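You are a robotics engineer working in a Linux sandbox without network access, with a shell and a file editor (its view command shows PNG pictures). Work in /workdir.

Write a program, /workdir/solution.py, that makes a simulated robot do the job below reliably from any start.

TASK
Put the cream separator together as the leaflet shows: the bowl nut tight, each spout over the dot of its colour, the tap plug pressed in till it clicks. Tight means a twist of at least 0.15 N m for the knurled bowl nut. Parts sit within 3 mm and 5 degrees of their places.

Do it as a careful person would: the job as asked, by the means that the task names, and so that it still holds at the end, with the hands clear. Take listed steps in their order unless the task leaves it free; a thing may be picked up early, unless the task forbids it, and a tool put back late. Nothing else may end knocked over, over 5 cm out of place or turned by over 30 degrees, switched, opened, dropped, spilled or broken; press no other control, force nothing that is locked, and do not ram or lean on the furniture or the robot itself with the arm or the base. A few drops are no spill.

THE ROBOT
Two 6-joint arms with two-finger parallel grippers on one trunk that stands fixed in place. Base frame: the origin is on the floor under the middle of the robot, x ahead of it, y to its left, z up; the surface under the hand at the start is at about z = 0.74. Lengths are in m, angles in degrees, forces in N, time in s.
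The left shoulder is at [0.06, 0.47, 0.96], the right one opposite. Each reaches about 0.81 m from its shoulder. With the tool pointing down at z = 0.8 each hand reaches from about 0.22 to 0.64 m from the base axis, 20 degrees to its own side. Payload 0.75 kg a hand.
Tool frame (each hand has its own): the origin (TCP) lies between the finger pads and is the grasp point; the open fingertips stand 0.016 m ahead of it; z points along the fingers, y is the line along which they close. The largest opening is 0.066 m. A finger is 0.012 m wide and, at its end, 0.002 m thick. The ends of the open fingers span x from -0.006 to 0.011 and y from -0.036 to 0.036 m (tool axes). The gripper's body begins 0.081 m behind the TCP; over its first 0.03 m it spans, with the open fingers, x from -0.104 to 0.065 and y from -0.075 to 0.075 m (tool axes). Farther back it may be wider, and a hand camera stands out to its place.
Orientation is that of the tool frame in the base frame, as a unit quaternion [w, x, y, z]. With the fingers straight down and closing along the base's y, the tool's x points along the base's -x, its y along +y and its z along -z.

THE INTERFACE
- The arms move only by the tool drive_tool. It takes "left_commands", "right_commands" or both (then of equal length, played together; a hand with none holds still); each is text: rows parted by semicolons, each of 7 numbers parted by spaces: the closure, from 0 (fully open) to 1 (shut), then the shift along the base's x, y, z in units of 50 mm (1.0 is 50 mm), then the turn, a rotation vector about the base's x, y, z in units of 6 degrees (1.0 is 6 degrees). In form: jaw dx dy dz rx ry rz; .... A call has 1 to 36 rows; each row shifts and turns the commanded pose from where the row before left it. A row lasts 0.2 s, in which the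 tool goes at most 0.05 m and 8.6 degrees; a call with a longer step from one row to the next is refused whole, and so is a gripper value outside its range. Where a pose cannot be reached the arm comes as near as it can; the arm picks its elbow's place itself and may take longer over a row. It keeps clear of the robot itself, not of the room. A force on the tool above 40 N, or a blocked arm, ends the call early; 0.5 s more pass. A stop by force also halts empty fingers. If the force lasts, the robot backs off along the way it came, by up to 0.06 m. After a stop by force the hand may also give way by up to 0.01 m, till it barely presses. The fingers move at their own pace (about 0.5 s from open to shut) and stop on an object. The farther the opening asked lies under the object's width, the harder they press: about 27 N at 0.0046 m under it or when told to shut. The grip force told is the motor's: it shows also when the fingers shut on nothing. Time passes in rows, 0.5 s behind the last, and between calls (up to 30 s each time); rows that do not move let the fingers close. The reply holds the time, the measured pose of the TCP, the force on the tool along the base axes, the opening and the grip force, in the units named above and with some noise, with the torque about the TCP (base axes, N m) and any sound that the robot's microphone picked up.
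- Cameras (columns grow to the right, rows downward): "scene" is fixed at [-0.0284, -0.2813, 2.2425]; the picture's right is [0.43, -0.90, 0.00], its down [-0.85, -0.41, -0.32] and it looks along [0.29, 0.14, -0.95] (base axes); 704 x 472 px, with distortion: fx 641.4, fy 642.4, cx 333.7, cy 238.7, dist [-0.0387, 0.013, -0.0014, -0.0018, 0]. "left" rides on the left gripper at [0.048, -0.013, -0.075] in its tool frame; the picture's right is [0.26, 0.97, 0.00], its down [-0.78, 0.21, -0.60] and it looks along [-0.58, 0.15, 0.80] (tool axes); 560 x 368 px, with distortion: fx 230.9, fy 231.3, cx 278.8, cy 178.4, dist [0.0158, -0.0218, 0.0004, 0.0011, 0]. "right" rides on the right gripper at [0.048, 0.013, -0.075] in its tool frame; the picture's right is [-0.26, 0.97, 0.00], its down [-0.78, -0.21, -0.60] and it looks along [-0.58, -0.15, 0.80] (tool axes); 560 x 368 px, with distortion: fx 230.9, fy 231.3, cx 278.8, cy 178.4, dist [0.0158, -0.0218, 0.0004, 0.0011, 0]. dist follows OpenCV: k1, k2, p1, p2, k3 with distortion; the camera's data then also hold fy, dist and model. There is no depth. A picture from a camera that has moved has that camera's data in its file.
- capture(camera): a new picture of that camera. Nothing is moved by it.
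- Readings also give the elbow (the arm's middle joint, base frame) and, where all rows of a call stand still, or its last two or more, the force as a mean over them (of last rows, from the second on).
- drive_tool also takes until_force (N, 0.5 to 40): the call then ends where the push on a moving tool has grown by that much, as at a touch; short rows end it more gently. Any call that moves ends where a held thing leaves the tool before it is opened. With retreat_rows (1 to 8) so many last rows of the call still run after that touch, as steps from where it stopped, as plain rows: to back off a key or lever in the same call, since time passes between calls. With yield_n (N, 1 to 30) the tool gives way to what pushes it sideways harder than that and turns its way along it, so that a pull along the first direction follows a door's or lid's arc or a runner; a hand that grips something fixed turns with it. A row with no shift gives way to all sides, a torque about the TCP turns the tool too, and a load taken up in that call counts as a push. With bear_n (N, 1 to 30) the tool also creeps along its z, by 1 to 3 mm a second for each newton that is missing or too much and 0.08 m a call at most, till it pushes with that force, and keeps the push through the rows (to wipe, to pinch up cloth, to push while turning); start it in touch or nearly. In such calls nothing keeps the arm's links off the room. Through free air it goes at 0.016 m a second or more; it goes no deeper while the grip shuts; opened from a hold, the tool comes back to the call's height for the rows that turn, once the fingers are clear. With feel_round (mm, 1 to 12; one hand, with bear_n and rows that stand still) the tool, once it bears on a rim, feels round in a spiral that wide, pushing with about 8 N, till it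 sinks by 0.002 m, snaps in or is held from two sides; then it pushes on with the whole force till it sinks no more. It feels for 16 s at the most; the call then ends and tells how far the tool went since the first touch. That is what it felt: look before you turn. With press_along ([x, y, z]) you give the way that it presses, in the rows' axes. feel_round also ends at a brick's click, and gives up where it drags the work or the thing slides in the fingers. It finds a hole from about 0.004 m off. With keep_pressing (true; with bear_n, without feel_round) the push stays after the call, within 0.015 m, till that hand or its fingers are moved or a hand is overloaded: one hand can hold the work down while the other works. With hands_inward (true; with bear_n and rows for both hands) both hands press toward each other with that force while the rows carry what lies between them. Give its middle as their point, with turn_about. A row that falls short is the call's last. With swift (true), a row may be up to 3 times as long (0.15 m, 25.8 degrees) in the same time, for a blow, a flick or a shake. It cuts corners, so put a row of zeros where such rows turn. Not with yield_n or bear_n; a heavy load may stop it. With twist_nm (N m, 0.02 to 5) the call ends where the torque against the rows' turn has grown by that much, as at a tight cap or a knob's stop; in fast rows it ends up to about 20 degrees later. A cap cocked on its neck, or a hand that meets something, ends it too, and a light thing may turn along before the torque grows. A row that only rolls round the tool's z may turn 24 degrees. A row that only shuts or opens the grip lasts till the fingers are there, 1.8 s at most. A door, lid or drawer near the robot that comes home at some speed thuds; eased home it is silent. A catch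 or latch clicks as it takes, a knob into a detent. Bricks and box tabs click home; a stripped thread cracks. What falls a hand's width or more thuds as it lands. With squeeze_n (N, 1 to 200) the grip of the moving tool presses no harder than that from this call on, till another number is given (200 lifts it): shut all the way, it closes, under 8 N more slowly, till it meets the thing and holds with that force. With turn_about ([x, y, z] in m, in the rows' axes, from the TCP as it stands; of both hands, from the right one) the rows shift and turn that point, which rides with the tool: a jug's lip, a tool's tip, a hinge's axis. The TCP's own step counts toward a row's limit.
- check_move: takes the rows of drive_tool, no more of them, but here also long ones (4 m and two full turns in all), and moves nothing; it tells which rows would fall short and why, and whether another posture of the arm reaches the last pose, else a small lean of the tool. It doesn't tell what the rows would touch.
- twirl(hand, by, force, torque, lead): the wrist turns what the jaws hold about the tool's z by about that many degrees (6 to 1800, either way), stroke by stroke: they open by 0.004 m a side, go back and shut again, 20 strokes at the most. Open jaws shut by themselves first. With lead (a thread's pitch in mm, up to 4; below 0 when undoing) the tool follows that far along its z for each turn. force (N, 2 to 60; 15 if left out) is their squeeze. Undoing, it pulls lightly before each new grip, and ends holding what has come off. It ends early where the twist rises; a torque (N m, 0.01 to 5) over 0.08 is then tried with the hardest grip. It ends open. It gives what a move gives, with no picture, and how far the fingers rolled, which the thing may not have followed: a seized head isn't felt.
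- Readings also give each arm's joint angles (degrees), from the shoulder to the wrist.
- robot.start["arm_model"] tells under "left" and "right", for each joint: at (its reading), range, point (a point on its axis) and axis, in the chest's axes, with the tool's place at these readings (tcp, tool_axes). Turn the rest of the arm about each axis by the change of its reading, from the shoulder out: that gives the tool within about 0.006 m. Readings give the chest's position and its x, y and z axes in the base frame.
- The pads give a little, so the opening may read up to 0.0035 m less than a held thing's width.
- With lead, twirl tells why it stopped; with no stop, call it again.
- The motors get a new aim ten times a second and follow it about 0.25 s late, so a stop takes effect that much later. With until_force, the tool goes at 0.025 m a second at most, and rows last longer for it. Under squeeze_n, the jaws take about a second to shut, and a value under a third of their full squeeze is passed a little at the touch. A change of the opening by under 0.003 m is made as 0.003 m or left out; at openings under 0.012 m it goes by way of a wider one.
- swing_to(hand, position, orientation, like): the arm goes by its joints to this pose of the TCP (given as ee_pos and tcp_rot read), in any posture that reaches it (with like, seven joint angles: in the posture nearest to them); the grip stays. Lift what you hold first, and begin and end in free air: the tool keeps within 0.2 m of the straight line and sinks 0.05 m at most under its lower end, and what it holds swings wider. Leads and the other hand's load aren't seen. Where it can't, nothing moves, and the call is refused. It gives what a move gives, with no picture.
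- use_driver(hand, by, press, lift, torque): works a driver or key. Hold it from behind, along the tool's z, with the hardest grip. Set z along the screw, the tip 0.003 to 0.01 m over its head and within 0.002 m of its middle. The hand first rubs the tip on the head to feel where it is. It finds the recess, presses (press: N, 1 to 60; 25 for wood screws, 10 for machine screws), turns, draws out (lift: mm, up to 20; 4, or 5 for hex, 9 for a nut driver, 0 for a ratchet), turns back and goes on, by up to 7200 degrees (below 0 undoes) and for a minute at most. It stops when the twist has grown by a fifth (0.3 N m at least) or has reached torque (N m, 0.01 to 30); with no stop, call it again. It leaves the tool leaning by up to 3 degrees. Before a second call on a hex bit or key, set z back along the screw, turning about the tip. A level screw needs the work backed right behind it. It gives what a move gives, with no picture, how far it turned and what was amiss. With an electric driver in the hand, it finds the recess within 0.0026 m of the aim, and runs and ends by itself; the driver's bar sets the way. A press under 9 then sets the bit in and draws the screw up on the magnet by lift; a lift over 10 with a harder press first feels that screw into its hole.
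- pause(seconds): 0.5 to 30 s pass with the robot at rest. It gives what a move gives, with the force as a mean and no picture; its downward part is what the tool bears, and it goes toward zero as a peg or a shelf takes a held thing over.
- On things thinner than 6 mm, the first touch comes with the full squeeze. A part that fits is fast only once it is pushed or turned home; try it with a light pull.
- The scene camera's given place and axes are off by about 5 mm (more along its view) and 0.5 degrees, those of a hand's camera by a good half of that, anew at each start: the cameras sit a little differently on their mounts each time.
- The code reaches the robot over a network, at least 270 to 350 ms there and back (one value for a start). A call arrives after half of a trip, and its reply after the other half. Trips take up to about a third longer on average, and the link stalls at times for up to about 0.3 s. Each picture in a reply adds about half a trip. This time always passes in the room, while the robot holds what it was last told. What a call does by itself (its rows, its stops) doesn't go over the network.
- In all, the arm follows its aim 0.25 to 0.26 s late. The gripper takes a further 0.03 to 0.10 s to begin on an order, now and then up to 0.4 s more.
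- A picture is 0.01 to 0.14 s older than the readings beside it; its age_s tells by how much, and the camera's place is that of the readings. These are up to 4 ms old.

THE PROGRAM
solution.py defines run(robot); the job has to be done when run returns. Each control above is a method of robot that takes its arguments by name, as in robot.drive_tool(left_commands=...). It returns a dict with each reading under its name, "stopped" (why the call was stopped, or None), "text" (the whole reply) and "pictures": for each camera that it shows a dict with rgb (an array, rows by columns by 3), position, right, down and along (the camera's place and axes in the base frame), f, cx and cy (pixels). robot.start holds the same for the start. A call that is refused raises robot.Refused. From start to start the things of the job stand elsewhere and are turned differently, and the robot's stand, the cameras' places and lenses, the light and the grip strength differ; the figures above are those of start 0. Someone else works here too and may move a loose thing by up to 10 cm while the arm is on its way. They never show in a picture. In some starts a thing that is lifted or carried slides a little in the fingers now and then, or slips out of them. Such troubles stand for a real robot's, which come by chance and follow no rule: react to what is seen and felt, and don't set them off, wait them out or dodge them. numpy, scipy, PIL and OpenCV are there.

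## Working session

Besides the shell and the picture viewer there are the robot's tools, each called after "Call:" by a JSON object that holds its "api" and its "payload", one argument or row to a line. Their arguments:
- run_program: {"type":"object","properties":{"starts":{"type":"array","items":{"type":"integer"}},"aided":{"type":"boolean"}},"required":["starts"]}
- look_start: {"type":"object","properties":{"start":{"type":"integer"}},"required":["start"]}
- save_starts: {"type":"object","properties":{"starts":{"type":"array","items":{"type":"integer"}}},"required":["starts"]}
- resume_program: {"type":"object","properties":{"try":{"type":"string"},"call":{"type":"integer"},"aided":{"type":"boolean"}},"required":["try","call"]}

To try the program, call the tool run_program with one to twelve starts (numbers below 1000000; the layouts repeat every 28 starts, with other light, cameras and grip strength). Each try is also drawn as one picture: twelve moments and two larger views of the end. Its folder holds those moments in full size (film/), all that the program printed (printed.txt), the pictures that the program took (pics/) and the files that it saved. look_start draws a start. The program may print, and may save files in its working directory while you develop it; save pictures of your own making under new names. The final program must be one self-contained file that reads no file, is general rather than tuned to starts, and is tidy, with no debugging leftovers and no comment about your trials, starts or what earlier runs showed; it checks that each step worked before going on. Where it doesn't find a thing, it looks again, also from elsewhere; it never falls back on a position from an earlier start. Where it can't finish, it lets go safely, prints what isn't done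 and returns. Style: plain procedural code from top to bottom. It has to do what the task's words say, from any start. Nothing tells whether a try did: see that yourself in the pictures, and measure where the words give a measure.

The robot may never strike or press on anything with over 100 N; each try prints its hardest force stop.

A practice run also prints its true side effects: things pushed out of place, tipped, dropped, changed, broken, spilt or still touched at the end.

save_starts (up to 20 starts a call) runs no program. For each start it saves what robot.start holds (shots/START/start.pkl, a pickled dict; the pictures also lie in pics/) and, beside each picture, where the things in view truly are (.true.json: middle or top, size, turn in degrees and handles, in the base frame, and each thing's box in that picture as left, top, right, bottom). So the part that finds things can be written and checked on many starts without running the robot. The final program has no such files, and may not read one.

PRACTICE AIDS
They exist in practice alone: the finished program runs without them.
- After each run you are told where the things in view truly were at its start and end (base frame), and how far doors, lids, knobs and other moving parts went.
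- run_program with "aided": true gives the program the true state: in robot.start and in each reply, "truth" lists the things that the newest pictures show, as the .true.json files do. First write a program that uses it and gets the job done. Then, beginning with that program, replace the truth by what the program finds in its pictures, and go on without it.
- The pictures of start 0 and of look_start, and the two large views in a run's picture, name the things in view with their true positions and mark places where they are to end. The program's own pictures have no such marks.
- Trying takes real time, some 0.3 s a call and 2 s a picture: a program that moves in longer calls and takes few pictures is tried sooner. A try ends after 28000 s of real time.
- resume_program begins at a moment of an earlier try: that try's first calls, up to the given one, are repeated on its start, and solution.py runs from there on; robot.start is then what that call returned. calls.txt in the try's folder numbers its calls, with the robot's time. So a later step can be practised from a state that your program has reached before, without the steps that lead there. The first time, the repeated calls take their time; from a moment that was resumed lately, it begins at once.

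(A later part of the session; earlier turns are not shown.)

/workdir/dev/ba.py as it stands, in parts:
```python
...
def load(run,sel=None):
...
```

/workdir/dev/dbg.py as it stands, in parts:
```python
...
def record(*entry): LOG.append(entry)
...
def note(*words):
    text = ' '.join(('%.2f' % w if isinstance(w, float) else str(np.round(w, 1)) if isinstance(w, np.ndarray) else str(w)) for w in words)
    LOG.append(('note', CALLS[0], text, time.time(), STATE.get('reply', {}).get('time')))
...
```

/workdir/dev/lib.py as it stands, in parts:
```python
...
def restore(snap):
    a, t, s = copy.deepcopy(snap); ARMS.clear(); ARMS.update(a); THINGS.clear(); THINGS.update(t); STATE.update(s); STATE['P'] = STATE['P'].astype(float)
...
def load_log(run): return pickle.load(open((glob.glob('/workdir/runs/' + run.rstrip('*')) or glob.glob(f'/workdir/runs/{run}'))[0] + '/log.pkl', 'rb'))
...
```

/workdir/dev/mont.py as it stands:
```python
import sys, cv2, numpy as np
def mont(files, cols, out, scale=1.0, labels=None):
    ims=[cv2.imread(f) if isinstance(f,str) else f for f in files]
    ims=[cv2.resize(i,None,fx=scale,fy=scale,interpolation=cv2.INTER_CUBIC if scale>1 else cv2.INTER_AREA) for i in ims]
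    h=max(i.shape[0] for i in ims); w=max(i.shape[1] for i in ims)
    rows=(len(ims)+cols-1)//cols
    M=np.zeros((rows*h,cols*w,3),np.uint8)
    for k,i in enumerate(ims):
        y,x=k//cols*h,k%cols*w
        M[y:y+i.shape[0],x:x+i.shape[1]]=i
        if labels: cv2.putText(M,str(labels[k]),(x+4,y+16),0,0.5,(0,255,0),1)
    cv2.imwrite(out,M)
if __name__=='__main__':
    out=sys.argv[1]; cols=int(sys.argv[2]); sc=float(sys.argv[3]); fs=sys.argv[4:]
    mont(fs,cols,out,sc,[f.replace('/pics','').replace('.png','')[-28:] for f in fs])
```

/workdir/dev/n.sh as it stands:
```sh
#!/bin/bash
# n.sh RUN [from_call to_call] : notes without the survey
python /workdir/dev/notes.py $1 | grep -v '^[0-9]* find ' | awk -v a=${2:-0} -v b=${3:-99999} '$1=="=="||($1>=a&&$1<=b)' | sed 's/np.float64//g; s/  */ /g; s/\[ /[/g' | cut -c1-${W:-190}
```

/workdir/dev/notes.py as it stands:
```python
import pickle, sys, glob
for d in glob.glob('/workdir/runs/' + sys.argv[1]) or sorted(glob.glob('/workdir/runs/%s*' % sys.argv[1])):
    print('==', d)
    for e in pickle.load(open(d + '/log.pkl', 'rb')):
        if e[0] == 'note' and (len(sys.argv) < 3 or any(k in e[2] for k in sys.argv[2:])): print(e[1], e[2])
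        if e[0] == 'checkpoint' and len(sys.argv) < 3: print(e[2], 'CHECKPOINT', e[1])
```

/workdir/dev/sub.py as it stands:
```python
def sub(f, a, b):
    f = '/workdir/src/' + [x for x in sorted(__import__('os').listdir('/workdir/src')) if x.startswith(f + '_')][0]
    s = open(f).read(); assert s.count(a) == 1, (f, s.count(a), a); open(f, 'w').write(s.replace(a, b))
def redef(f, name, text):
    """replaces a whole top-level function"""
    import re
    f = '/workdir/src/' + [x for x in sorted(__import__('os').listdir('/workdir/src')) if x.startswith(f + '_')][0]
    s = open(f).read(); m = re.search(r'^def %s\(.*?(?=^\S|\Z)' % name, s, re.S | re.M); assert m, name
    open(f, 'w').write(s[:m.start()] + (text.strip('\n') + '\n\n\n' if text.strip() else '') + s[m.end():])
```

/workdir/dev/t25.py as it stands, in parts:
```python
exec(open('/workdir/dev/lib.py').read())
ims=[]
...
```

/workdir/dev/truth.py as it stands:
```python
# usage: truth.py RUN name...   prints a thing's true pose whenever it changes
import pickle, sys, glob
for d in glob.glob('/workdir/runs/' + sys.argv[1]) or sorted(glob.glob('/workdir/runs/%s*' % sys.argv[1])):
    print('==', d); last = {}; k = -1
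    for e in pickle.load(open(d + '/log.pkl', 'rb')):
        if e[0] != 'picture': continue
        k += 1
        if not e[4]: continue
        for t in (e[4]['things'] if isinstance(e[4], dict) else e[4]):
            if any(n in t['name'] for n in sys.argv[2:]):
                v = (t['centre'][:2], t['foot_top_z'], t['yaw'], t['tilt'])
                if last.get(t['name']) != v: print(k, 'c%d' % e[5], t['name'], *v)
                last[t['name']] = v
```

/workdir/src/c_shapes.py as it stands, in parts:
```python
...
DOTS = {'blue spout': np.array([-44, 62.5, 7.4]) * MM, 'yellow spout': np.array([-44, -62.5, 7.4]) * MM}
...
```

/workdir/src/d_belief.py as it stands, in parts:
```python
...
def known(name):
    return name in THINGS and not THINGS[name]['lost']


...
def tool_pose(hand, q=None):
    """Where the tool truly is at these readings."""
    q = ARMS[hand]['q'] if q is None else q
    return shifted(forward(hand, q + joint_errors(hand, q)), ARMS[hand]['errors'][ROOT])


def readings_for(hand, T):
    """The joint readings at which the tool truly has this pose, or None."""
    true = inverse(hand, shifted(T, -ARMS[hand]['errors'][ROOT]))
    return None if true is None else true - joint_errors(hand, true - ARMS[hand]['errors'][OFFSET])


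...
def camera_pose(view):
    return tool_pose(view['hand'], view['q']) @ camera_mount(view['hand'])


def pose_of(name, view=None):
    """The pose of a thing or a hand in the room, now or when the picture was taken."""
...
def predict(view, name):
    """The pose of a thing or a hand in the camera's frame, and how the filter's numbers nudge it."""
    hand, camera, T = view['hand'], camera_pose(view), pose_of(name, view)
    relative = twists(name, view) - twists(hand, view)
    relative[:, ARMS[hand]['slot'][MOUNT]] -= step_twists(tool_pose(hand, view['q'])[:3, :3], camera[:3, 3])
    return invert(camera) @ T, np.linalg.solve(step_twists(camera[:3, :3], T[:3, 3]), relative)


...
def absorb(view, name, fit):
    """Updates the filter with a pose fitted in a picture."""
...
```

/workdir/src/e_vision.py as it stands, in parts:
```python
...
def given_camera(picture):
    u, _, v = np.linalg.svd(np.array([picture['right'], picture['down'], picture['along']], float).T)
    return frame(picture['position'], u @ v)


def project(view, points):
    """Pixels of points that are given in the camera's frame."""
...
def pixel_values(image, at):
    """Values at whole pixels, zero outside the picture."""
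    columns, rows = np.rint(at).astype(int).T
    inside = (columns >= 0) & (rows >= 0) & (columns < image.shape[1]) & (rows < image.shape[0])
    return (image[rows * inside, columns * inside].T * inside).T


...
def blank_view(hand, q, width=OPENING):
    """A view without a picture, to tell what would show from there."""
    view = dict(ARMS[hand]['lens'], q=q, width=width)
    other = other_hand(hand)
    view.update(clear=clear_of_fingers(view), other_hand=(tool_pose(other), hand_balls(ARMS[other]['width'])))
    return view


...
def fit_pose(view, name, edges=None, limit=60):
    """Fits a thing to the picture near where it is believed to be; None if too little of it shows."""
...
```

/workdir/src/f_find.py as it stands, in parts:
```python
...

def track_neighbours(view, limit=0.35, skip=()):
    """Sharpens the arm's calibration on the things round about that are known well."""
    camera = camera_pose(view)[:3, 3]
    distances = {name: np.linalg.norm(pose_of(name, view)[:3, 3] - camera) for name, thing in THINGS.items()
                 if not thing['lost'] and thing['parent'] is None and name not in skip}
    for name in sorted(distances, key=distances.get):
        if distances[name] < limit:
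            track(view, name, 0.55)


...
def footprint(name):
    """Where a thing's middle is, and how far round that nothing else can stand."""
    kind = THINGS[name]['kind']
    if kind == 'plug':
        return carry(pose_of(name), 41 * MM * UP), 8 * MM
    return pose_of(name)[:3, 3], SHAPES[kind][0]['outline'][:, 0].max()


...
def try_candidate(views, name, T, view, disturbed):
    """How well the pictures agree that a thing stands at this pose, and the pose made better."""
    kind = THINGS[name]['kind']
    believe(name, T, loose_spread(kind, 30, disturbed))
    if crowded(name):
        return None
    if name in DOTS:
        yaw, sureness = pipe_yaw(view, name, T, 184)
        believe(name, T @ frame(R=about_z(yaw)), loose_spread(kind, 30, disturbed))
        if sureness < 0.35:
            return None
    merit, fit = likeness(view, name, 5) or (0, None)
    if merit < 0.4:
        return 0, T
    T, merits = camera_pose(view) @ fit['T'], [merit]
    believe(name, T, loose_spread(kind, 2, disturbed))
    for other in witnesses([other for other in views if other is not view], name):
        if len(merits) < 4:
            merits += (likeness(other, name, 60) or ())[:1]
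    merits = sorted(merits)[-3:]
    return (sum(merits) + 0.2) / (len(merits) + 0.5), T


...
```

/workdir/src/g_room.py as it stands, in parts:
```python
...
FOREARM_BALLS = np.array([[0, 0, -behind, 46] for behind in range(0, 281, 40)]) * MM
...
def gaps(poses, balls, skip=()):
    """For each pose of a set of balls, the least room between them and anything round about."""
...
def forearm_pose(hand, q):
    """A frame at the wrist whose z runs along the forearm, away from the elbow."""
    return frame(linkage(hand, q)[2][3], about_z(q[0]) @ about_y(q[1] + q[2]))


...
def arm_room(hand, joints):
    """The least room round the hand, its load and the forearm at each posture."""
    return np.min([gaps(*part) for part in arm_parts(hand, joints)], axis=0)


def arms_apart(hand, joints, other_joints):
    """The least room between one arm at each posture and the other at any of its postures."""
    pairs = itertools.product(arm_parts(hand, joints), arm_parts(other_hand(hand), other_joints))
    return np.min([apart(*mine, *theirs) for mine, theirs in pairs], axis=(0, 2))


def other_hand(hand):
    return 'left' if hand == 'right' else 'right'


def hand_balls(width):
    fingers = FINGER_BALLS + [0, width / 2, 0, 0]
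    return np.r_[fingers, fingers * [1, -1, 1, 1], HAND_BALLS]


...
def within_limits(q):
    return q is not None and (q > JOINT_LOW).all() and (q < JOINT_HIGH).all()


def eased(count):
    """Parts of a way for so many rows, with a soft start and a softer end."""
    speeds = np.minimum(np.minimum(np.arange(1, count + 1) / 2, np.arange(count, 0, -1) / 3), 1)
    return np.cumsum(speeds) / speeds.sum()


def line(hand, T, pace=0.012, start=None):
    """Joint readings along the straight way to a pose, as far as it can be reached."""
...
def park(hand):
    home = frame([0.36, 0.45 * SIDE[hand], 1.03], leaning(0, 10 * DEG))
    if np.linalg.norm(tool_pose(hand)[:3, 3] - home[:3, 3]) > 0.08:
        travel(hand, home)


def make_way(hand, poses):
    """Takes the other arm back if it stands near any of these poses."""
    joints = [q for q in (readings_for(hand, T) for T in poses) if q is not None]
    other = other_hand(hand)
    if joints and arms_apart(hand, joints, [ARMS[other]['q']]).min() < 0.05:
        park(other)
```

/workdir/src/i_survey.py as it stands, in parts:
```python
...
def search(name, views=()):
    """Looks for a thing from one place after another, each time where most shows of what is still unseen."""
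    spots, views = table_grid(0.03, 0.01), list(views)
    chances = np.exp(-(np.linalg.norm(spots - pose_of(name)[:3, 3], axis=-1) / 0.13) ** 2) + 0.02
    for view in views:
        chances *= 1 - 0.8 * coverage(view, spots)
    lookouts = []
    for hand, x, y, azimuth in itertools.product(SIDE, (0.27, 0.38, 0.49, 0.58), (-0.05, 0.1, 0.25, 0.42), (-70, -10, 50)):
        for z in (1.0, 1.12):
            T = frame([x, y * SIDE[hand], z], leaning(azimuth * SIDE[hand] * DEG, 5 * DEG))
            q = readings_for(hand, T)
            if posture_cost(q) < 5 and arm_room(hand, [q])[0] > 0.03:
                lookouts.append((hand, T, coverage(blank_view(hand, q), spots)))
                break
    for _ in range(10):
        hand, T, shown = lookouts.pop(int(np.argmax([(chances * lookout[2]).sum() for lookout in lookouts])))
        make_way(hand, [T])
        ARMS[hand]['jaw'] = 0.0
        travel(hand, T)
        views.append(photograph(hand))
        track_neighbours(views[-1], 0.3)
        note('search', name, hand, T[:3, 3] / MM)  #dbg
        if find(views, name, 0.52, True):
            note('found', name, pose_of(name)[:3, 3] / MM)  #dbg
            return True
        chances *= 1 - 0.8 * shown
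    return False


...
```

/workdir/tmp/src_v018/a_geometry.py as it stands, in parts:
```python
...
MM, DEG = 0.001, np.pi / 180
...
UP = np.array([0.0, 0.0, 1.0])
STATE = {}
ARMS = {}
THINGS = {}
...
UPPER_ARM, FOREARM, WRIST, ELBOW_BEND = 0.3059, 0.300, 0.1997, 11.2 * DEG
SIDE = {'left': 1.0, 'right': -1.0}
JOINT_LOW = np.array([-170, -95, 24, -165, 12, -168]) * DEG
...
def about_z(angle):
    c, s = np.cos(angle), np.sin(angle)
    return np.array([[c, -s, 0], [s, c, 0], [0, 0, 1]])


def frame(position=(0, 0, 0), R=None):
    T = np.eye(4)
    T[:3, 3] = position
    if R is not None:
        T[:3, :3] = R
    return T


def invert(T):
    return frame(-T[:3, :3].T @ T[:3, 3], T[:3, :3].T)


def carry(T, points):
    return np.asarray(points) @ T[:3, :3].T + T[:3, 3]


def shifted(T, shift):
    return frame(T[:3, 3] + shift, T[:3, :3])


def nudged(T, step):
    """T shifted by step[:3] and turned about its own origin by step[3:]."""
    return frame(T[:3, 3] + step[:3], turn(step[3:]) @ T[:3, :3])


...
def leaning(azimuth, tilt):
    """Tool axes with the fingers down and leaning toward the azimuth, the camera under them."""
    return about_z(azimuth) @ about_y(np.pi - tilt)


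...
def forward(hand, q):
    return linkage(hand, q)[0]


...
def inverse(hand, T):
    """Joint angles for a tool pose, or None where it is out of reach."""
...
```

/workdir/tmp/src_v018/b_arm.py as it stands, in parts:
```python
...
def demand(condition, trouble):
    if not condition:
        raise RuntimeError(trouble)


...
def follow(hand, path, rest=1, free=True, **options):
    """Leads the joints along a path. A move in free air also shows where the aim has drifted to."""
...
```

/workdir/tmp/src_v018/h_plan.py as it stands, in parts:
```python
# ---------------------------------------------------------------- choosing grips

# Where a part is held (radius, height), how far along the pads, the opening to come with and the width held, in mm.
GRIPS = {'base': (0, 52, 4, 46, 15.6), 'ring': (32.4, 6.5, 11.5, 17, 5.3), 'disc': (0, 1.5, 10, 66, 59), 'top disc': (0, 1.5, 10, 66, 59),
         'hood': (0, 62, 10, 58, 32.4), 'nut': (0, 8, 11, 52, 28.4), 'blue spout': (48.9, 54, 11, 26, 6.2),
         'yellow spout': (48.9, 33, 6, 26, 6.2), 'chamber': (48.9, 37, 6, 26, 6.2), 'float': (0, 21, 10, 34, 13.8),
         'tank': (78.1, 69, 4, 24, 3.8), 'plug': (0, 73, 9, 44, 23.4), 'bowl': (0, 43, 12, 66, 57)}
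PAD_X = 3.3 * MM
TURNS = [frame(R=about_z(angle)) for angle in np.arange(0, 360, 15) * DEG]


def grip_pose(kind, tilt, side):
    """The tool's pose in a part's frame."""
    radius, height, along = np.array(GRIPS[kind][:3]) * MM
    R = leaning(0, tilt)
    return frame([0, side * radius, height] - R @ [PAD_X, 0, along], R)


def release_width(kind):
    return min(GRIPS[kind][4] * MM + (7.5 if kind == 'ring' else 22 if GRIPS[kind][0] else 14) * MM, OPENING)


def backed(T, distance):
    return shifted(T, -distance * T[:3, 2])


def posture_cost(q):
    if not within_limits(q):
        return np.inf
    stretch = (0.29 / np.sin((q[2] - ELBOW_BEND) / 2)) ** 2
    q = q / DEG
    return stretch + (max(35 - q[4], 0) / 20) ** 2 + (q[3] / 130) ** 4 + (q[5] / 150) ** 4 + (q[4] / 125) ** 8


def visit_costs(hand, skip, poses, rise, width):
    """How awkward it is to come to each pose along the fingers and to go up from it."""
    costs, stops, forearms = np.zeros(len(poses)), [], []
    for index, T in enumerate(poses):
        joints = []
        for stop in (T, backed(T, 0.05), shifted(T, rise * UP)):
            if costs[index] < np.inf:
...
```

View /workdir/tmp/m.png

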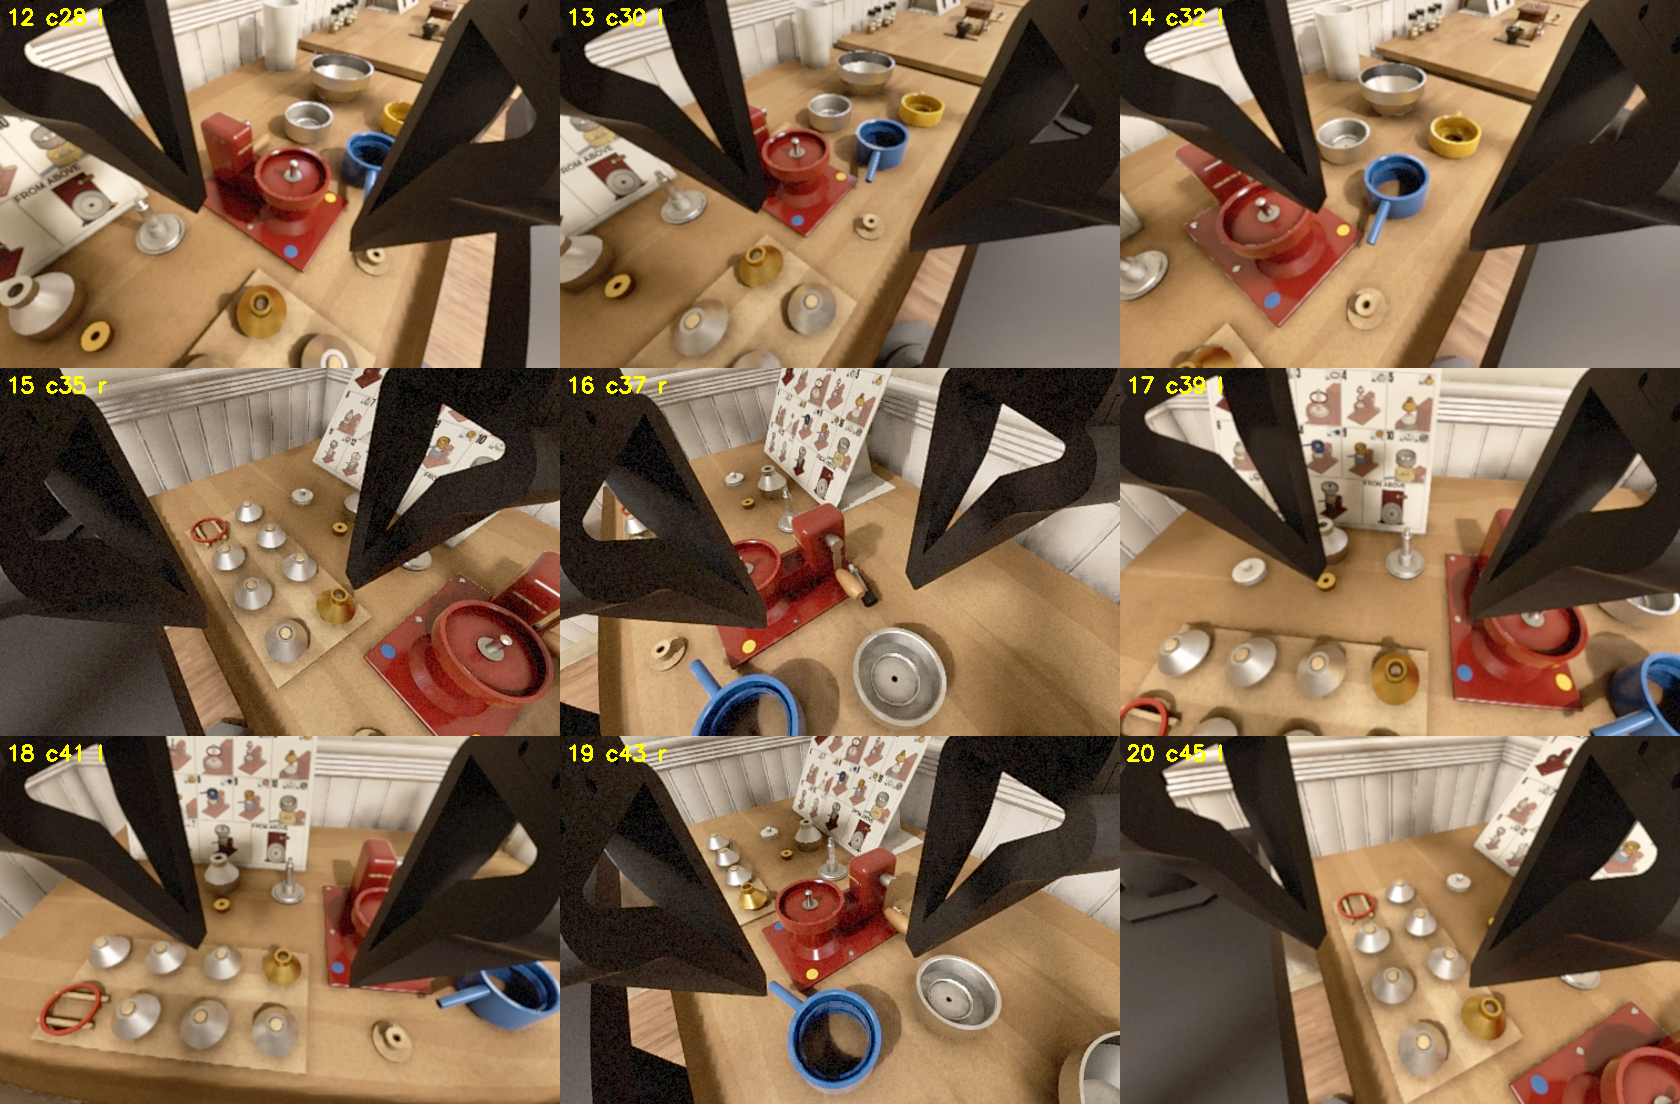

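```bash
cd /workdir && cat > dev/plugviews.py <<'EOF'
exec(open('/workdir/dev/lib.py').read())
ims=[]
for run in sys.argv[1:]:
    L=load_log(run); P=[e for e in L if e[0]=='picture']; restore(P[-1][3])
    c=footprint('plug')[0] if known('plug') else pose_of('stand')[:3,3]+[0.12,-0.09,0.01]
    out=[]
    for k,e in enumerate(P):
        for h in SIDE: ARMS[h]['q']=e[3][0][h]['q']
        v=blank_view(e[1],inverse(e[1],given_camera(e[2])@invert(ARMS[e[1]]['mount']))); p=carry(invert(camera_pose(v)),c[None])
        u=project(v,p)[0]
        if p[0,2]>0 and pixel_values(v['clear'],u[None])[0]: out.append((np.linalg.norm(p),k,u,e))
    for d,k,u,e in sorted(out,key=lambda o:o[0])[:4]:
        im=cv2.getRectSubPix(e[2]['rgb'][...,::-1].copy(),(130,100),tuple(map(float,u)))
        im=cv2.rotate(cv2.resize((255*(im/255.)**0.6).astype(np.uint8),None,fx=3,fy=3,interpolation=cv2.INTER_CUBIC),cv2.ROTATE_180)
        cv2.putText(im,'%s %d'%(run[4:],k),(4,16),0,0.6,(0,255,255),2); ims.append(im)
    ims+=[np.zeros((300,390,3),np.uint8)]*(-len(ims)%4)
mont(ims,4,'/workdir/tmp/m.png')
EOF
python dev/plugviews.py 019_start25 019_start26 019_start16 019_start12
```

```text
(no output)
```

View /workdir/tmp/m.png

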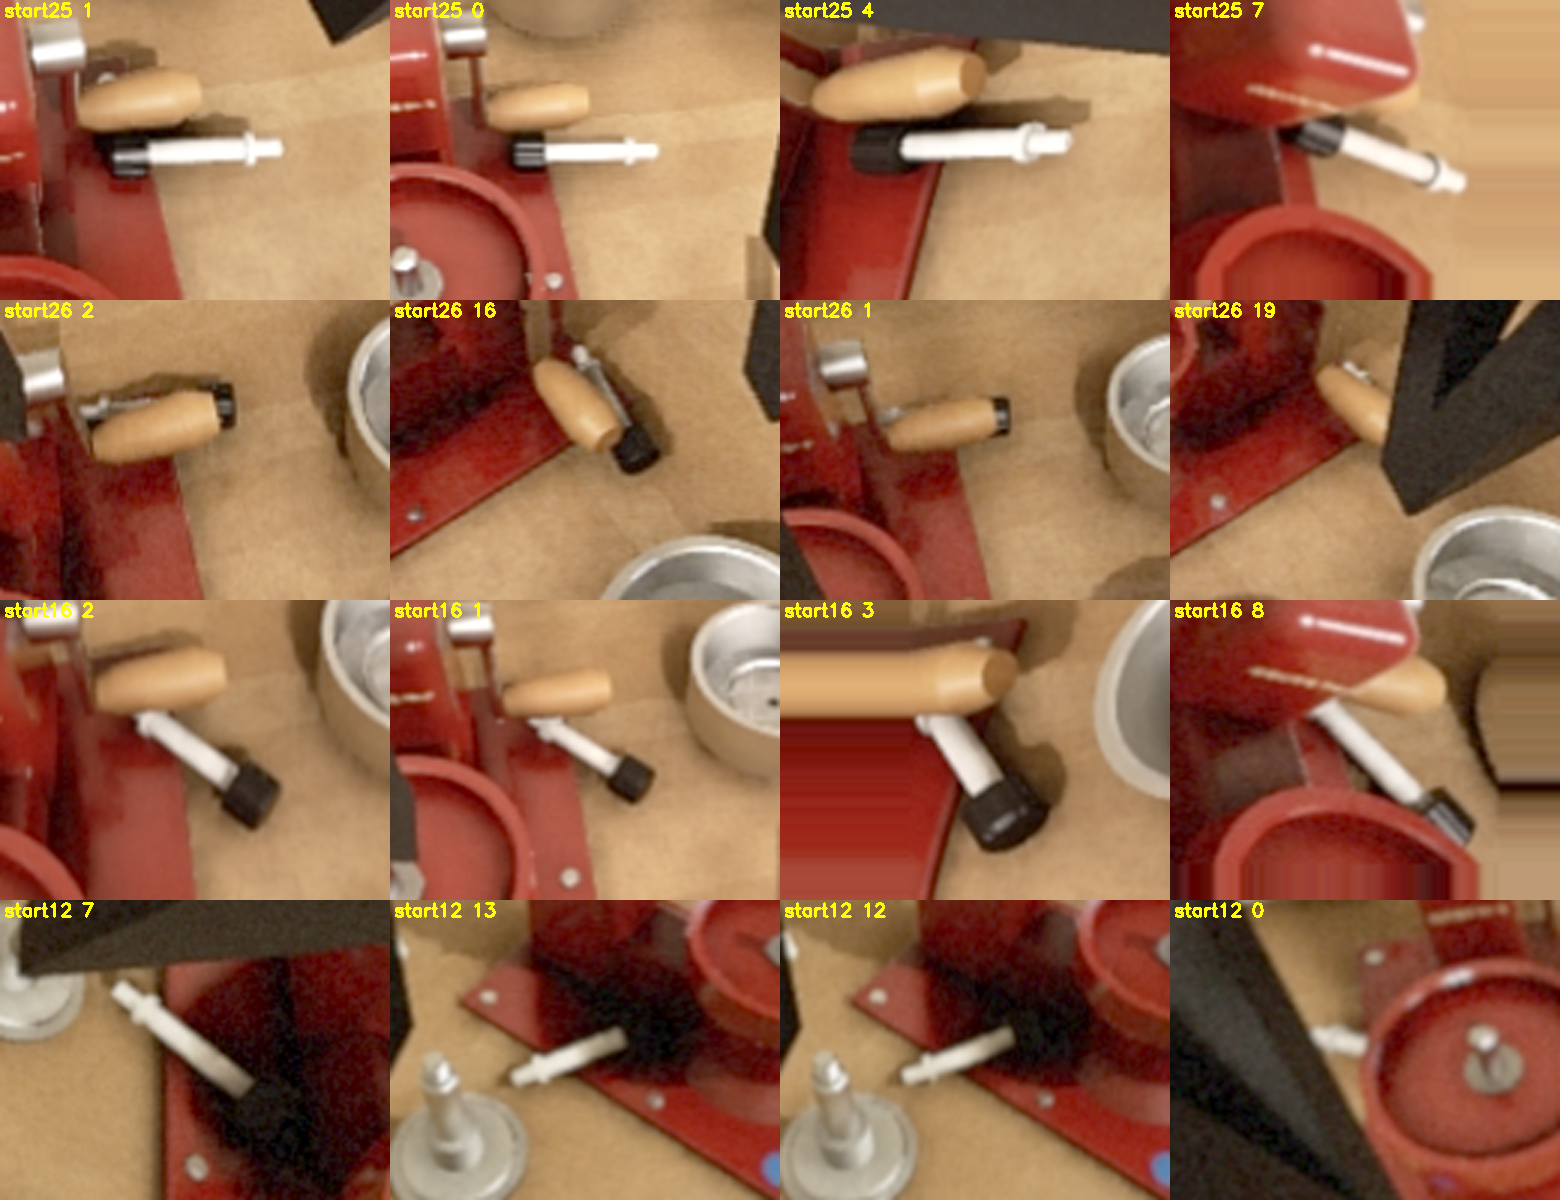

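```bash
cd /workdir && W=210 dev/n.sh 012_start2 | grep -E 'turn|hold|strokes' | sed -n '1,5p;16,60p'; python - <<'EOF'
import pickle
L=pickle.load(open('/workdir/runs/019_start25/log.pkl','rb'))
s=set()
for e in L:
    if e[0]=='picture' and e[4]:
        for t in (e[4]['things'] if isinstance(e[4],dict) else e[4]):
            if 'plug' in t['name'] or 'crank' in t['name']:
                k=str({a:b for a,b in t.items() if a!='box'})
                if k not in s: s.add(k); print(k)
EOF
```

```text
339 strokes right 20 135.00 1.67
345 hold 52.90 2.20 [0.8 -0.2 2.1]
346 hold 52.60 1.20 [0.8 -0.2 2.1]
356 turn 0 0 lag [1.1 -0. -1.1 -0.5 -0. -0.3] torque 0.14 -0.17 w 26.00 hold 53.00 2.70 None []
362 turn 1 0 lag [2.2 -0.4 -0.1 -0.6 -0.2 -0.3] torque 0.15 -0.09 w 26.20 hold 53.30 4.00 None []
420 turn 12 0 lag [1.7 -0.8 -1.5 -0.4 -0. -0.1] torque 0.15 -0.14 w 26.00 hold 53.60 4.90 None []
426 turn 13 0 lag [0.4 -0.3 -0.4 0.2 -0.3 0. ] torque 0.05 -0.06 w 26.20 hold 53.50 4.50 None []
427 turn 13 1 lag [1.3 -0.6 -0.4 -0.1 -0.2 -0.3] torque 0.07 -0.13 w 26.20 hold 53.50 4.30 None []
428 turn 13 2 lag [2.1 -0.8 -0.4 -0.5 -0.2 -0.2] torque 0.18 -0.14 w 26.20 hold 53.60 4.60 None []
434 turn 14 0 lag [0.4 -0.1 -0.6 0.2 -0.2 0.4] torque 0.11 0.00 w 26.00 hold 53.40 3.80 None []
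435 turn 14 1 lag [1.3 -0.3 -0.7 -0.2 -0.1 -0.1] torque 0.10 -0.13 w 26.00 hold 53.50 3.70 None []
436 turn 14 2 lag [1.8 -0.9 -1. -0.4 -0.2 0.1] torque 0.19 -0.10 w 26.00 hold 53.60 4.60 None []
443 turn 15 0 lag [0.5 -0. -1.4 -0.4 -0.1 -0.1] torque 0.12 -0.05 w 26.00 hold 53.50 4.30 None []
444 turn 15 1 lag [1.1 0.3 -1.4 -0.7 0.1 -0.2] torque 0.07 -0.07 w 26.00 hold 53.80 5.10 None []
445 turn 15 2 lag [1.5 0.3 -1.1 -0.6 0.3 -0.2] torque 0.16 -0.03 w 26.00 hold 53.80 4.80 None []
452 turn 16 0 lag [0.9 0.3 -0.3 -0.1 -0.1 -0.1] torque 0.07 -0.06 w 26.00 hold 53.40 3.60 None []
453 turn 16 1 lag [1.3 -0.4 -0.6 -0.3 -0. -0.2] torque 0.07 -0.19 w 26.20 hold 53.40 3.80 None []
454 turn 16 2 lag [1.3 -0.9 -0.6 -0.5 -0. 0.1] torque 0.23 -0.08 w 26.20 hold 53.40 4.50 None []
460 turn 17 0 lag [0.7 0.3 -0.5 -0.2 -0.4 0.8] torque 0.16 0.02 w 26.20 hold 53.00 2.50 None []
461 turn 17 1 lag [1.5 0. -0.3 -0.8 -0.3 0.6] torque 0.07 -0.02 w 26.20 hold 53.20 3.10 None []
462 turn 17 2 lag [1.5 -0.4 -0.4 -0.9 0. 0.9] torque 0.35 -0.08 w 26.20 hold 53.50 4.80 None []
470 turn 18 0 lag [-0. 1.1 -0.5 -0. -0.4 0.7] torque 0.27 -0.10 w 26.20 hold 53.40 4.20 None []
471 turn 18 1 lag [1.3 0.8 -0.5 -0.4 -0.2 0.5] torque 0.26 -0.13 w 26.20 hold 53.40 3.80 None []
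472 turn 18 2 lag [2.1 -0.2 -0.4 -0.5 -0.2 0.4] torque 0.37 -0.07 w 26.20 hold 53.40 3.90 None []
480 turn 19 0 lag [0.4 -0.6 -0.1 -0.1 -0.1 0.4] torque 0.15 0.08 w 26.20 hold 53.00 2.70 None []
481 turn 19 1 lag [0.8 -0.7 0.1 -0.3 -0.2 0.3] torque 0.15 0.04 w 26.20 hold 53.00 2.80 None []
482 turn 19 2 lag [1.1 -0.8 0.1 -0.2 -0.1 0.2] torque 0.24 -0.09 w 26.20 hold 53.20 3.10 None []
489 turn 20 0 lag [-0.1 1. -0.6 -0.1 -0.4 0.2] torque 0.17 -0.11 w 26.20 hold 53.40 3.80 None []
490 turn 20 1 lag [1.6 0.4 -0.5 -0.2 -0.3 0.4] torque 0.23 -0.05 w 26.20 hold 53.30 3.20 None []
491 turn 20 2 lag [2. -0.8 -0.6 -0.4 -0.2 0.2] torque 0.33 -0.10 w 26.20 hold 53.20 3.50 None []
499 turn 21 0 lag [0.8 0.5 0.8 0.2 -0.4 0.2] torque 0.23 -0.12 w 26.20 hold 53.20 3.40 None []
500 turn 21 1 lag [1.6 -0.2 0.8 0.1 -0.6 0.7] torque 0.26 -0.03 w 26.20 hold 53.20 3.30 None []
501 turn 21 2 lag [2. -0.8 0.9 -0.1 -0.5 0.4] torque 0.35 -0.09 w 26.20 hold 53.30 3.40 None []
508 turn 22 0 lag [0.3 0.3 0.8 0.1 -0.7 0.5] torque 0.26 -0.08 w 26.20 hold 53.40 3.90 None []
509 turn 22 1 lag [1.5 0. 1.2 -0.4 -0.6 0.8] torque 0.25 -0.02 w 26.20 hold 53.40 4.30 None []
510 turn 22 2 lag [1.9 -0.8 0.8 -0.5 -0.1 0.4] torque 0.35 -0.11 w 26.20 hold 53.30 3.50 None []
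516 turn 23 0 lag [0.2 -0.5 -1.4 -0.2 -0.1 0.2] torque 0.24 -0.06 w 26.20 hold 53.20 2.90 None []
517 turn 23 1 lag [0.3 -0.3 -1.4 -0.5 -0.1 0.2] torque 0.24 -0.12 w 26.20 hold 53.20 3.60 None []
518 turn 23 2 lag [0.7 0.3 -1.3 -0.8 -0.1 0.3] torque 0.27 -0.04 w 26.20 hold 53.00 3.70 None []
524 turn 24 0 lag [-0.1 0.2 -1. 0.1 -0.5 0.6] torque 0.23 -0.05 w 26.20 hold 53.20 3.10 None []
525 turn 24 1 lag [1.1 0.2 -1. -0.5 -0.3 0.3] torque 0.23 -0.07 w 26.20 hold 53.30 3.30 None []
526 turn 24 2 lag [1.7 -0.6 -0.7 -0.5 -0.2 0.6] torque 0.29 -0.16 w 26.20 hold 53.30 4.20 None []
532 turn 25 0 lag [0.6 -0.6 -0.8 -0.2 -0.4 0.8] torque 0.27 -0.14 w 26.20 hold 53.40 3.90 None []
533 turn 25 1 lag [1.3 -0.4 -0.7 -0.6 -0.2 0.8] torque 0.22 -0.02 w 26.20 hold 53.40 4.40 None []
534 turn 25 2 lag [1.6 -0.9 -0.4 -0.6 -0.1 0.5] torque 0.31 -0.08 w 26.20 hold 53.20 3.50 None []
{'name': 'tap plug', 'centre': [0.457, -0.198, 0.76], 'size': [0.024, 0.024, 0.082], 'yaw': 0.0, 'tilt': 90, 'foot_top_z': [0.748, 0.772]}
```

```bash
cd /workdir && python dev/truth.py 012_start2 nut base hood | cut -c1-120 | tail -32; python dev/notes.py 018 hunted | grep -c hunted; python dev/notes.py 018 sight | awk '{print}' | python -c "
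import sys,re
for l in sys.stdin:
    m=re.search(r'moved \[(.*?)\]',l)
    if m:
        v=[abs(float(x)) for x in m.group(1).split()]
        if max(v[:3])>4 or max(v[3:])>5: print(l.strip()[:110])
    else: print(l.strip()[-12:])"
```

```text
15 c449 bowl hood [0.456, -0.051] [0.838, 0.904] -114.0 0
15 c449 knurled bowl nut [0.455, -0.051] [0.904, 0.917] 97.0 0
16 c458 bowl base [0.455, -0.051] [0.828, 0.915] -117.0 0
16 c458 bowl hood [0.456, -0.051] [0.838, 0.904] -112.0 0
16 c458 knurled bowl nut [0.455, -0.051] [0.904, 0.917] -38.0 0
17 c466 bowl base [0.455, -0.05] [0.828, 0.915] 114.0 0
17 c466 bowl hood [0.454, -0.05] [0.838, 0.904] 118.0 0
17 c466 knurled bowl nut [0.455, -0.05] [0.904, 0.917] -170.0 0
18 c476 bowl base [0.455, -0.05] [0.828, 0.915] -20.0 0
18 c476 bowl hood [0.455, -0.05] [0.838, 0.904] -15.0 0
18 c476 knurled bowl nut [0.454, -0.05] [0.904, 0.917] 55.0 0
19 c486 bowl base [0.455, -0.051] [0.828, 0.915] -154.0 0
19 c486 bowl hood [0.455, -0.051] [0.838, 0.904] -149.0 0
19 c486 knurled bowl nut [0.455, -0.051] [0.904, 0.917] -80.0 0
20 c495 bowl base [0.455, -0.05] [0.828, 0.915] 72.0 0
20 c495 bowl hood [0.454, -0.05] [0.838, 0.904] 77.0 0
20 c495 knurled bowl nut [0.455, -0.05] [0.904, 0.917] 145.0 0
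21 c505 bowl base [0.455, -0.05] [0.828, 0.915] -62.0 0
21 c505 bowl hood [0.455, -0.05] [0.838, 0.904] -57.0 0
21 c505 knurled bowl nut [0.455, -0.05] [0.904, 0.917] 10.0 0
22 c514 bowl base [0.455, -0.05] [0.828, 0.915] 164.0 0
22 c514 bowl hood [0.454, -0.051] [0.838, 0.904] 169.0 0
22 c514 knurled bowl nut [0.455, -0.05] [0.904, 0.917] -125.0 0
23 c522 bowl base [0.455, -0.05] [0.828, 0.915] 30.0 0
23 c522 bowl hood [0.454, -0.05] [0.838, 0.904] 35.0 0
23 c522 knurled bowl nut [0.455, -0.05] [0.904, 0.917] 100.0 0
24 c530 bowl base [0.455, -0.051] [0.828, 0.915] -103.0 0
24 c530 bowl hood [0.455, -0.051] [0.838, 0.904] -99.0 0
24 c530 knurled bowl nut [0.455, -0.051] [0.904, 0.917] -34.0 0
25 c538 bowl base [0.455, -0.051] [0.828, 0.915] 121.0 0
25 c538 bowl hood [0.454, -0.051] [0.838, 0.904] 126.0 0
25 c538 knurled bowl nut [0.455, -0.051] [0.904, 0.917] -170.0 0
38
s/018_start0
/018_start13
/018_start15
/018_start17
/018_start18
s/018_start2
/018_start23
/018_start24
129 sight float 0.60 moved [ 0.3 -0.4 -0.  -0.7 -6.1  0.5] [None, None, 0.65, None] w 12.70
/018_start27
s/018_start5
s/018_start7
s/018_start8
```

```bash
cd /workdir && cat > tmp/a.py <<'EOF'
import pickle,glob,numpy as np
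S=[];F=[]
for d in sorted(glob.glob('/workdir/runs/01[89]*')):
    L=pickle.load(open(d+'/log.pkl','rb')); last='';np_=0
    for i,e in enumerate(L):
        if e[0]=='note': last=e[2][:30]
        if e[0]=='picture': np_+=1
        if e[0]=='travel':
            S.append(e[2]*1000)
            if e[2]>0.003: print(d[-8:],e[1],round(e[2]*1000),round(np.degrees(e[3])),last)
        if e[0]=='fit' and e[2] and np_>14 and e[2].get('shown',0)>0.8 and e[2]['count']>40 and np.linalg.norm(e[2]['T'][:3,3])<0.3: F.append((round(e[2]['quality'],2),d[-7:],e[1]))
print(len(S)); F.sort(); print(len(F),[(float(a),b,c) for a,b,c in F[:22]])
EOF
python tmp/a.py
```

```text
_start18 right 8 10 post right 1 [-inf  9.6 -inf -
_start18 right 11 16 sight chamber 0.61 moved [ 0.1
_start27 right 6 46 sight blue spout 0.66 moved [ 
528
155 [(0.15, '_start0', 'blue spout'), (0.18, '_start7', 'blue spout'), (0.39, '_start0', 'float'), (0.42, 'start27', 'blue spout'), (0.45, 'start15', 'float'), (0.48, '_start0', 'blue spout'), (0.48, '_start0', 'yellow spout'), (0.48, 'start15', 'float'), (0.49, '_start7', 'blue spout'), (0.49, 'start27', 'blue spout'), (0.51, 'start15', 'blue spout'), (0.51, 'start15', 'float'), (0.51, 'start15', 'float'), (0.51, 'start24', 'float'), (0.52, '_start0', 'chamber'), (0.52, 'start27', 'blue spout'), (0.53, 'start15', 'blue spout'), (0.53, 'start15', 'float'), (0.53, 'start15', 'float'), (0.53, 'start15', 'float'), (0.54, '_start0', 'yellow spout'), (0.54, '_start7', 'blue spout')]
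```

```bash
cd /workdir && cat > tmp/e1.py <<'EOF'
import sys; sys.path.insert(0,'/workdir/dev')
from sub import *
sub('f','''    T, merits = camera_pose(view) @ fit['T'], [merit]
''','''    step = STATE['P'] @ predict(view, name)[1].T @ fit['pull']
    T, merits = nudged(THINGS[name]['T'], step[THINGS[name]['slot']]), [merit]
''')
redef('f','track','''
def accept(view, name, fit, least):
    """Takes a fit into the filter if it is a good one."""
    good = fit is not None and (fit['shown'] > 0.25 or fit['count'] > 60) and fit['quality'] > least and fit['surprise'] < 30
    record('fit', name, fit and {k: v for k, v in fit.items()}, good)  #dbg
    if good:
        absorb(view, name, fit)
    return fit if good else None


def track(view, name, least=0.45, limit=60):
    return accept(view, name, fit_pose(view, name, limit=limit), least)
''')
redef('f','track_neighbours','''
def track_neighbours(view, skip=None):
    """Sharpens the arm's calibration on the things round about, and notes those that are plainly gone."""
    camera = camera_pose(view)[:3, 3]
    distances = {name: np.linalg.norm(pose_of(name, view)[:3, 3] - camera) for name, thing in THINGS.items()
                 if not thing['lost'] and thing['parent'] is None and name != skip}
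    for name in sorted(distances, key=distances.get):
        fit = fit_pose(view, name) if distances[name] < 0.3 else None
        if fit and not accept(view, name, fit, 0.55) and name != 'stand':
            THINGS[name]['lost'] = fit['shown'] > 0.8 and fit['count'] > 40 and fit['quality'] < 0.26
            if THINGS[name]['lost']: note('gone', name, fit['quality'])  #dbg
''')
sub('i','track_neighbours(views[-1], 0.3)','track_neighbours(views[-1])')
redef('g','travel','''
def arch(hand, end):
    """The joints' way to a posture, as high as the things on it call for, and how much room it lacks at worst."""
    start, t, best = ARMS[hand]['q'], np.linspace(0, 1, 41)[:, None], None
    for lift in np.array([0, 5, 10, 16, 24, 34, 46, 60]) * DEG:
        path = start + (end - start) * t * t * (3 - 2 * t) - 3 * t * (1 - t) * [0, lift, 0, 0, 0, 0]
        gone = distances_along(hand, path)
        room = np.minimum(arm_room(hand, path), arms_apart(hand, path, [ARMS[other_hand(hand)]['q']]))
        wanted = np.minimum(np.minimum(room[0] + 0.25 * gone, room[-1] + 0.25 * (gone[-1] - gone)) - 4 * MM, 25 * MM)
        if best is None or (wanted - room).max() < best[1] and path[:, 1].min() > JOINT_LOW[1]:
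            best = path, (wanted - room).max()
        if best[1] <= 0:
            break
    return best


def distances_along(hand, path):
    places = np.array([forward(hand, q)[:3, 3] for q in path])
    return np.r_[0, np.cumsum(np.linalg.norm(np.diff(places, axis=0), axis=1))]


def travel(hand, T):
    """Goes to a pose by the joints. Where no arch is clear, the hand first rises or draws back."""
    end = readings_for(hand, T)
    demand(end is not None, 'the arm cannot reach there')
    path, lacking = arch(hand, end)
    for away in (0.05 * UP, 0.04 * UP - 0.05 * tool_pose(hand)[:3, 2]):
        if lacking > 8 * MM:
            way = line(hand, shifted(tool_pose(hand), away))
            if way and arm_room(hand, way).min() > min(arm_room(hand, [ARMS[hand]['q']])[0] - 2 * MM, 15 * MM):
                move(hand, way)
                path, lacking = arch(hand, end)
    record('travel', hand, lacking, 0)  #dbg
    demand(lacking < 20 * MM, 'there is no clear way')
    steps = np.maximum(np.diff(distances_along(hand, path)) / 0.03, np.abs(np.diff(path, axis=0)).max(1) / (5 * DEG))
    effort = np.r_[0, np.cumsum(steps + 1e-6)]
    parts = eased(int(effort[-1]) + 3) * effort[-1]
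    move(hand, list(np.array([np.interp(parts, effort, joint) for joint in path.T]).T))
''')
redef('g','glide','''
def move(hand, path, **options):
    demand(path, 'the arm cannot reach there')
    reply = follow(hand, path, **options)
    demand(not reply['stopped'], reply['stopped'])


def glide(hand, T, pace=0.012):
    move(hand, line(hand, T, pace))
''')
redef('g','make_way','''
def make_way(hand, poses):
    """Takes the other arm back if it stands near these poses or the way to the first of them."""
    joints = [q for q in (readings_for(hand, T) for T in poses) if q is not None]
    other = other_hand(hand)
    if joints and arms_apart(hand, joints + list(arch(hand, joints[0])[0][10:]), [ARMS[other]['q']]).min() < 0.022:
        park(other)
''')
open('/workdir/src/h_plan.py','w').write('''# ---------------------------------------------------------------- choosing grips

# Where a part is held (radius, height) and how far along the pads, the opening to come with and the width held, in mm,
# and how far the fingers may lean from the part's axis, in degrees. A part's later grips are makeshifts.
Grip = collections.namedtuple('Grip', 'radius height along opening width tilts')
DISC_GRIPS = [Grip(0, 1.5, 10, 66, 59, range(0, 66, 5)), Grip(0, 1.5, 14.5, 66, 59, range(0, 26, 5))]
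GRIPS = {'base': [Grip(0, 52, 4, 46, 15.6, range(0, 66, 5))], 'ring': [Grip(32.4, 6.5, 11.5, 17, 5.3, range(0, 66, 5))],
         'disc': DISC_GRIPS, 'top disc': DISC_GRIPS, 'hood': [Grip(0, 62, 10, 58, 32.4, range(0, 66, 5))],
         'nut': [Grip(0, 8, 11, 52, 28.4, range(0, 66, 5))], 'blue spout': [Grip(48.9, 54, 11, 26, 6.2, range(0, 66, 5))],
         'yellow spout': [Grip(48.9, 33, 6, 26, 6.2, range(0, 66, 5))], 'chamber': [Grip(48.9, 37, 6, 26, 6.2, range(0, 66, 5))],
         'float': [Grip(0, 21, 10, 34, 13.8, range(0, 31, 5))], 'tank': [Grip(78.1, 69, 4, 24, 3.8, range(0, 66, 5))],
         'plug': [Grip(0, 73, 9, 40, 23.4, range(30, 151, 10)), Grip(0, 45, 11, 26, 10.1, range(80, 151, 10)),
                  Grip(0, 27, 11, 26, 10.1, range(50, 151, 10))]}
PAD_X = 3.3 * MM
TURNS = [frame(R=about_z(angle)) for angle in np.arange(0, 360, 15) * DEG]


def pad_point(grip):
    return np.array([PAD_X, 0, grip.along * MM])


def grip_pose(grip, tilt, side=1):
    """The tool's pose in a part's frame."""
    R = leaning(0, tilt * DEG)
    return frame(np.array([0, side * grip.radius, grip.height]) * MM - R @ pad_point(grip), R)


def release_width(grip):
    return min(grip.width + (min(22, grip.opening - grip.width) if grip.radius else 14), grip.opening) * MM


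def backed(T, distance):
    return shifted(T, -distance * T[:3, 2])


def posture_cost(q):
    if not within_limits(q):
        return np.inf
    stretch = (0.29 / np.sin((q[2] - ELBOW_BEND) / 2)) ** 2
    q = q / DEG
    return stretch + (max(35 - q[4], 0) / 20) ** 2 + (q[3] / 130) ** 4 + (q[5] / 150) ** 4 + (q[4] / 125) ** 8


def visit_costs(hand, skip, poses, rise, width):
    """How awkward it is to come to each pose along the fingers and to go up from it."""
    costs, stops, forearms = np.zeros(len(poses)), [], []
    for index, T in enumerate(poses):
        joints = []
        for stop in (T, backed(T, 0.05), shifted(T, rise * UP)):
            if costs[index] < np.inf:
                joints.append(readings_for(hand, stop) if T[2, 2] < 0.2 else None)
                costs[index] = max(costs[index], posture_cost(joints[-1]))
        if costs[index] < np.inf:
            stops += [T, backed(T, 0.02), backed(T, 0.05), shifted(T, rise / 2 * UP), shifted(T, rise * UP)]
            forearms.append(forearm_pose(hand, joints[0]))
    if stops:
        room = gaps(stops, hand_balls(width), skip).reshape(len(forearms), -1).min(1)
        room = np.minimum(room, gaps(forearms, FOREARM_BALLS, skip) - 10 * MM)
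        costs[costs < np.inf] += np.where(room > -2 * MM, 2 * np.exp(-np.maximum(room, -0.01) / (4 * MM)), np.inf)
    return costs


def plan_move(name, start, goal, rise, limit=np.inf):
    """The best hand and grip to take a part from a pose to a goal, which it comes down on from so high."""
    kind, best = THINGS[name]['kind'], {'cost': limit}
    for (rank, grip), hand in itertools.product(enumerate(GRIPS[kind]), SIDE):
        for tilt, sign, side in itertools.product(grip.tilts, (1, -1), (1, -1) if grip.radius else (1,)):
            extra = 1.5 * rank + (0 if kind == 'plug' else ((sign * tilt - 25) / 35) ** 2)
            if extra + 0.5 >= best['cost']:
                continue
            poses = [way @ grip_pose(grip, sign * tilt, side) for way in TURNS]
            places = extra + visit_costs(hand, [name], [goal @ T for T in poses], rise, release_width(grip))
            if places.min() >= best['cost']:
                continue
            picks = visit_costs(hand, [name], [start @ T for T in poses], 0.05, grip.opening * MM)
            pick, place = [(picks + places).argmin()] * 2 if kind in DOTS else (picks.argmin(), places.argmin())
            if picks[pick] + places[place] < best['cost']:
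                best = {'cost': picks[pick] + places[place], 'hand': hand, 'grip': grip, 'pick': poses[pick], 'place': poses[place]}
                best['tilt'] = sign * tilt  #dbg
    return best if 'hand' in best else None


''')
EOF
python tmp/e1.py; grep -n "release_width\|GRIPS\[" src/*.py | grep -v h_plan
```

```text
src/j_skills.py:112:    return np.array([PAD_X, 0, GRIPS[THINGS[name]['kind']][2] * MM])
src/j_skills.py:116:    held = GRIPS[THINGS[name]['kind']][4] * MM
src/j_skills.py:153:    ARMS[hand]['jaw'] = 1 - GRIPS[thing['kind']][3] * MM / OPENING
src/j_skills.py:216:    set_jaw(hand, release_width(kind))
src/j_skills.py:218:    glide(hand, shifted(T, 0.045 * UP) if GRIPS[kind][0] else backed(T, 0.05), 0.01)
src/k_nut.py:17:            room = apart(poses, hand_balls(release_width('nut')), [bowl @ holds[index] for index in able], hand_balls(OPENING))
src/k_nut.py:19:            costs += visit_costs(hand, ['hood', 'nut'], poses, 0.01, release_width('nut'))[:, None]
```

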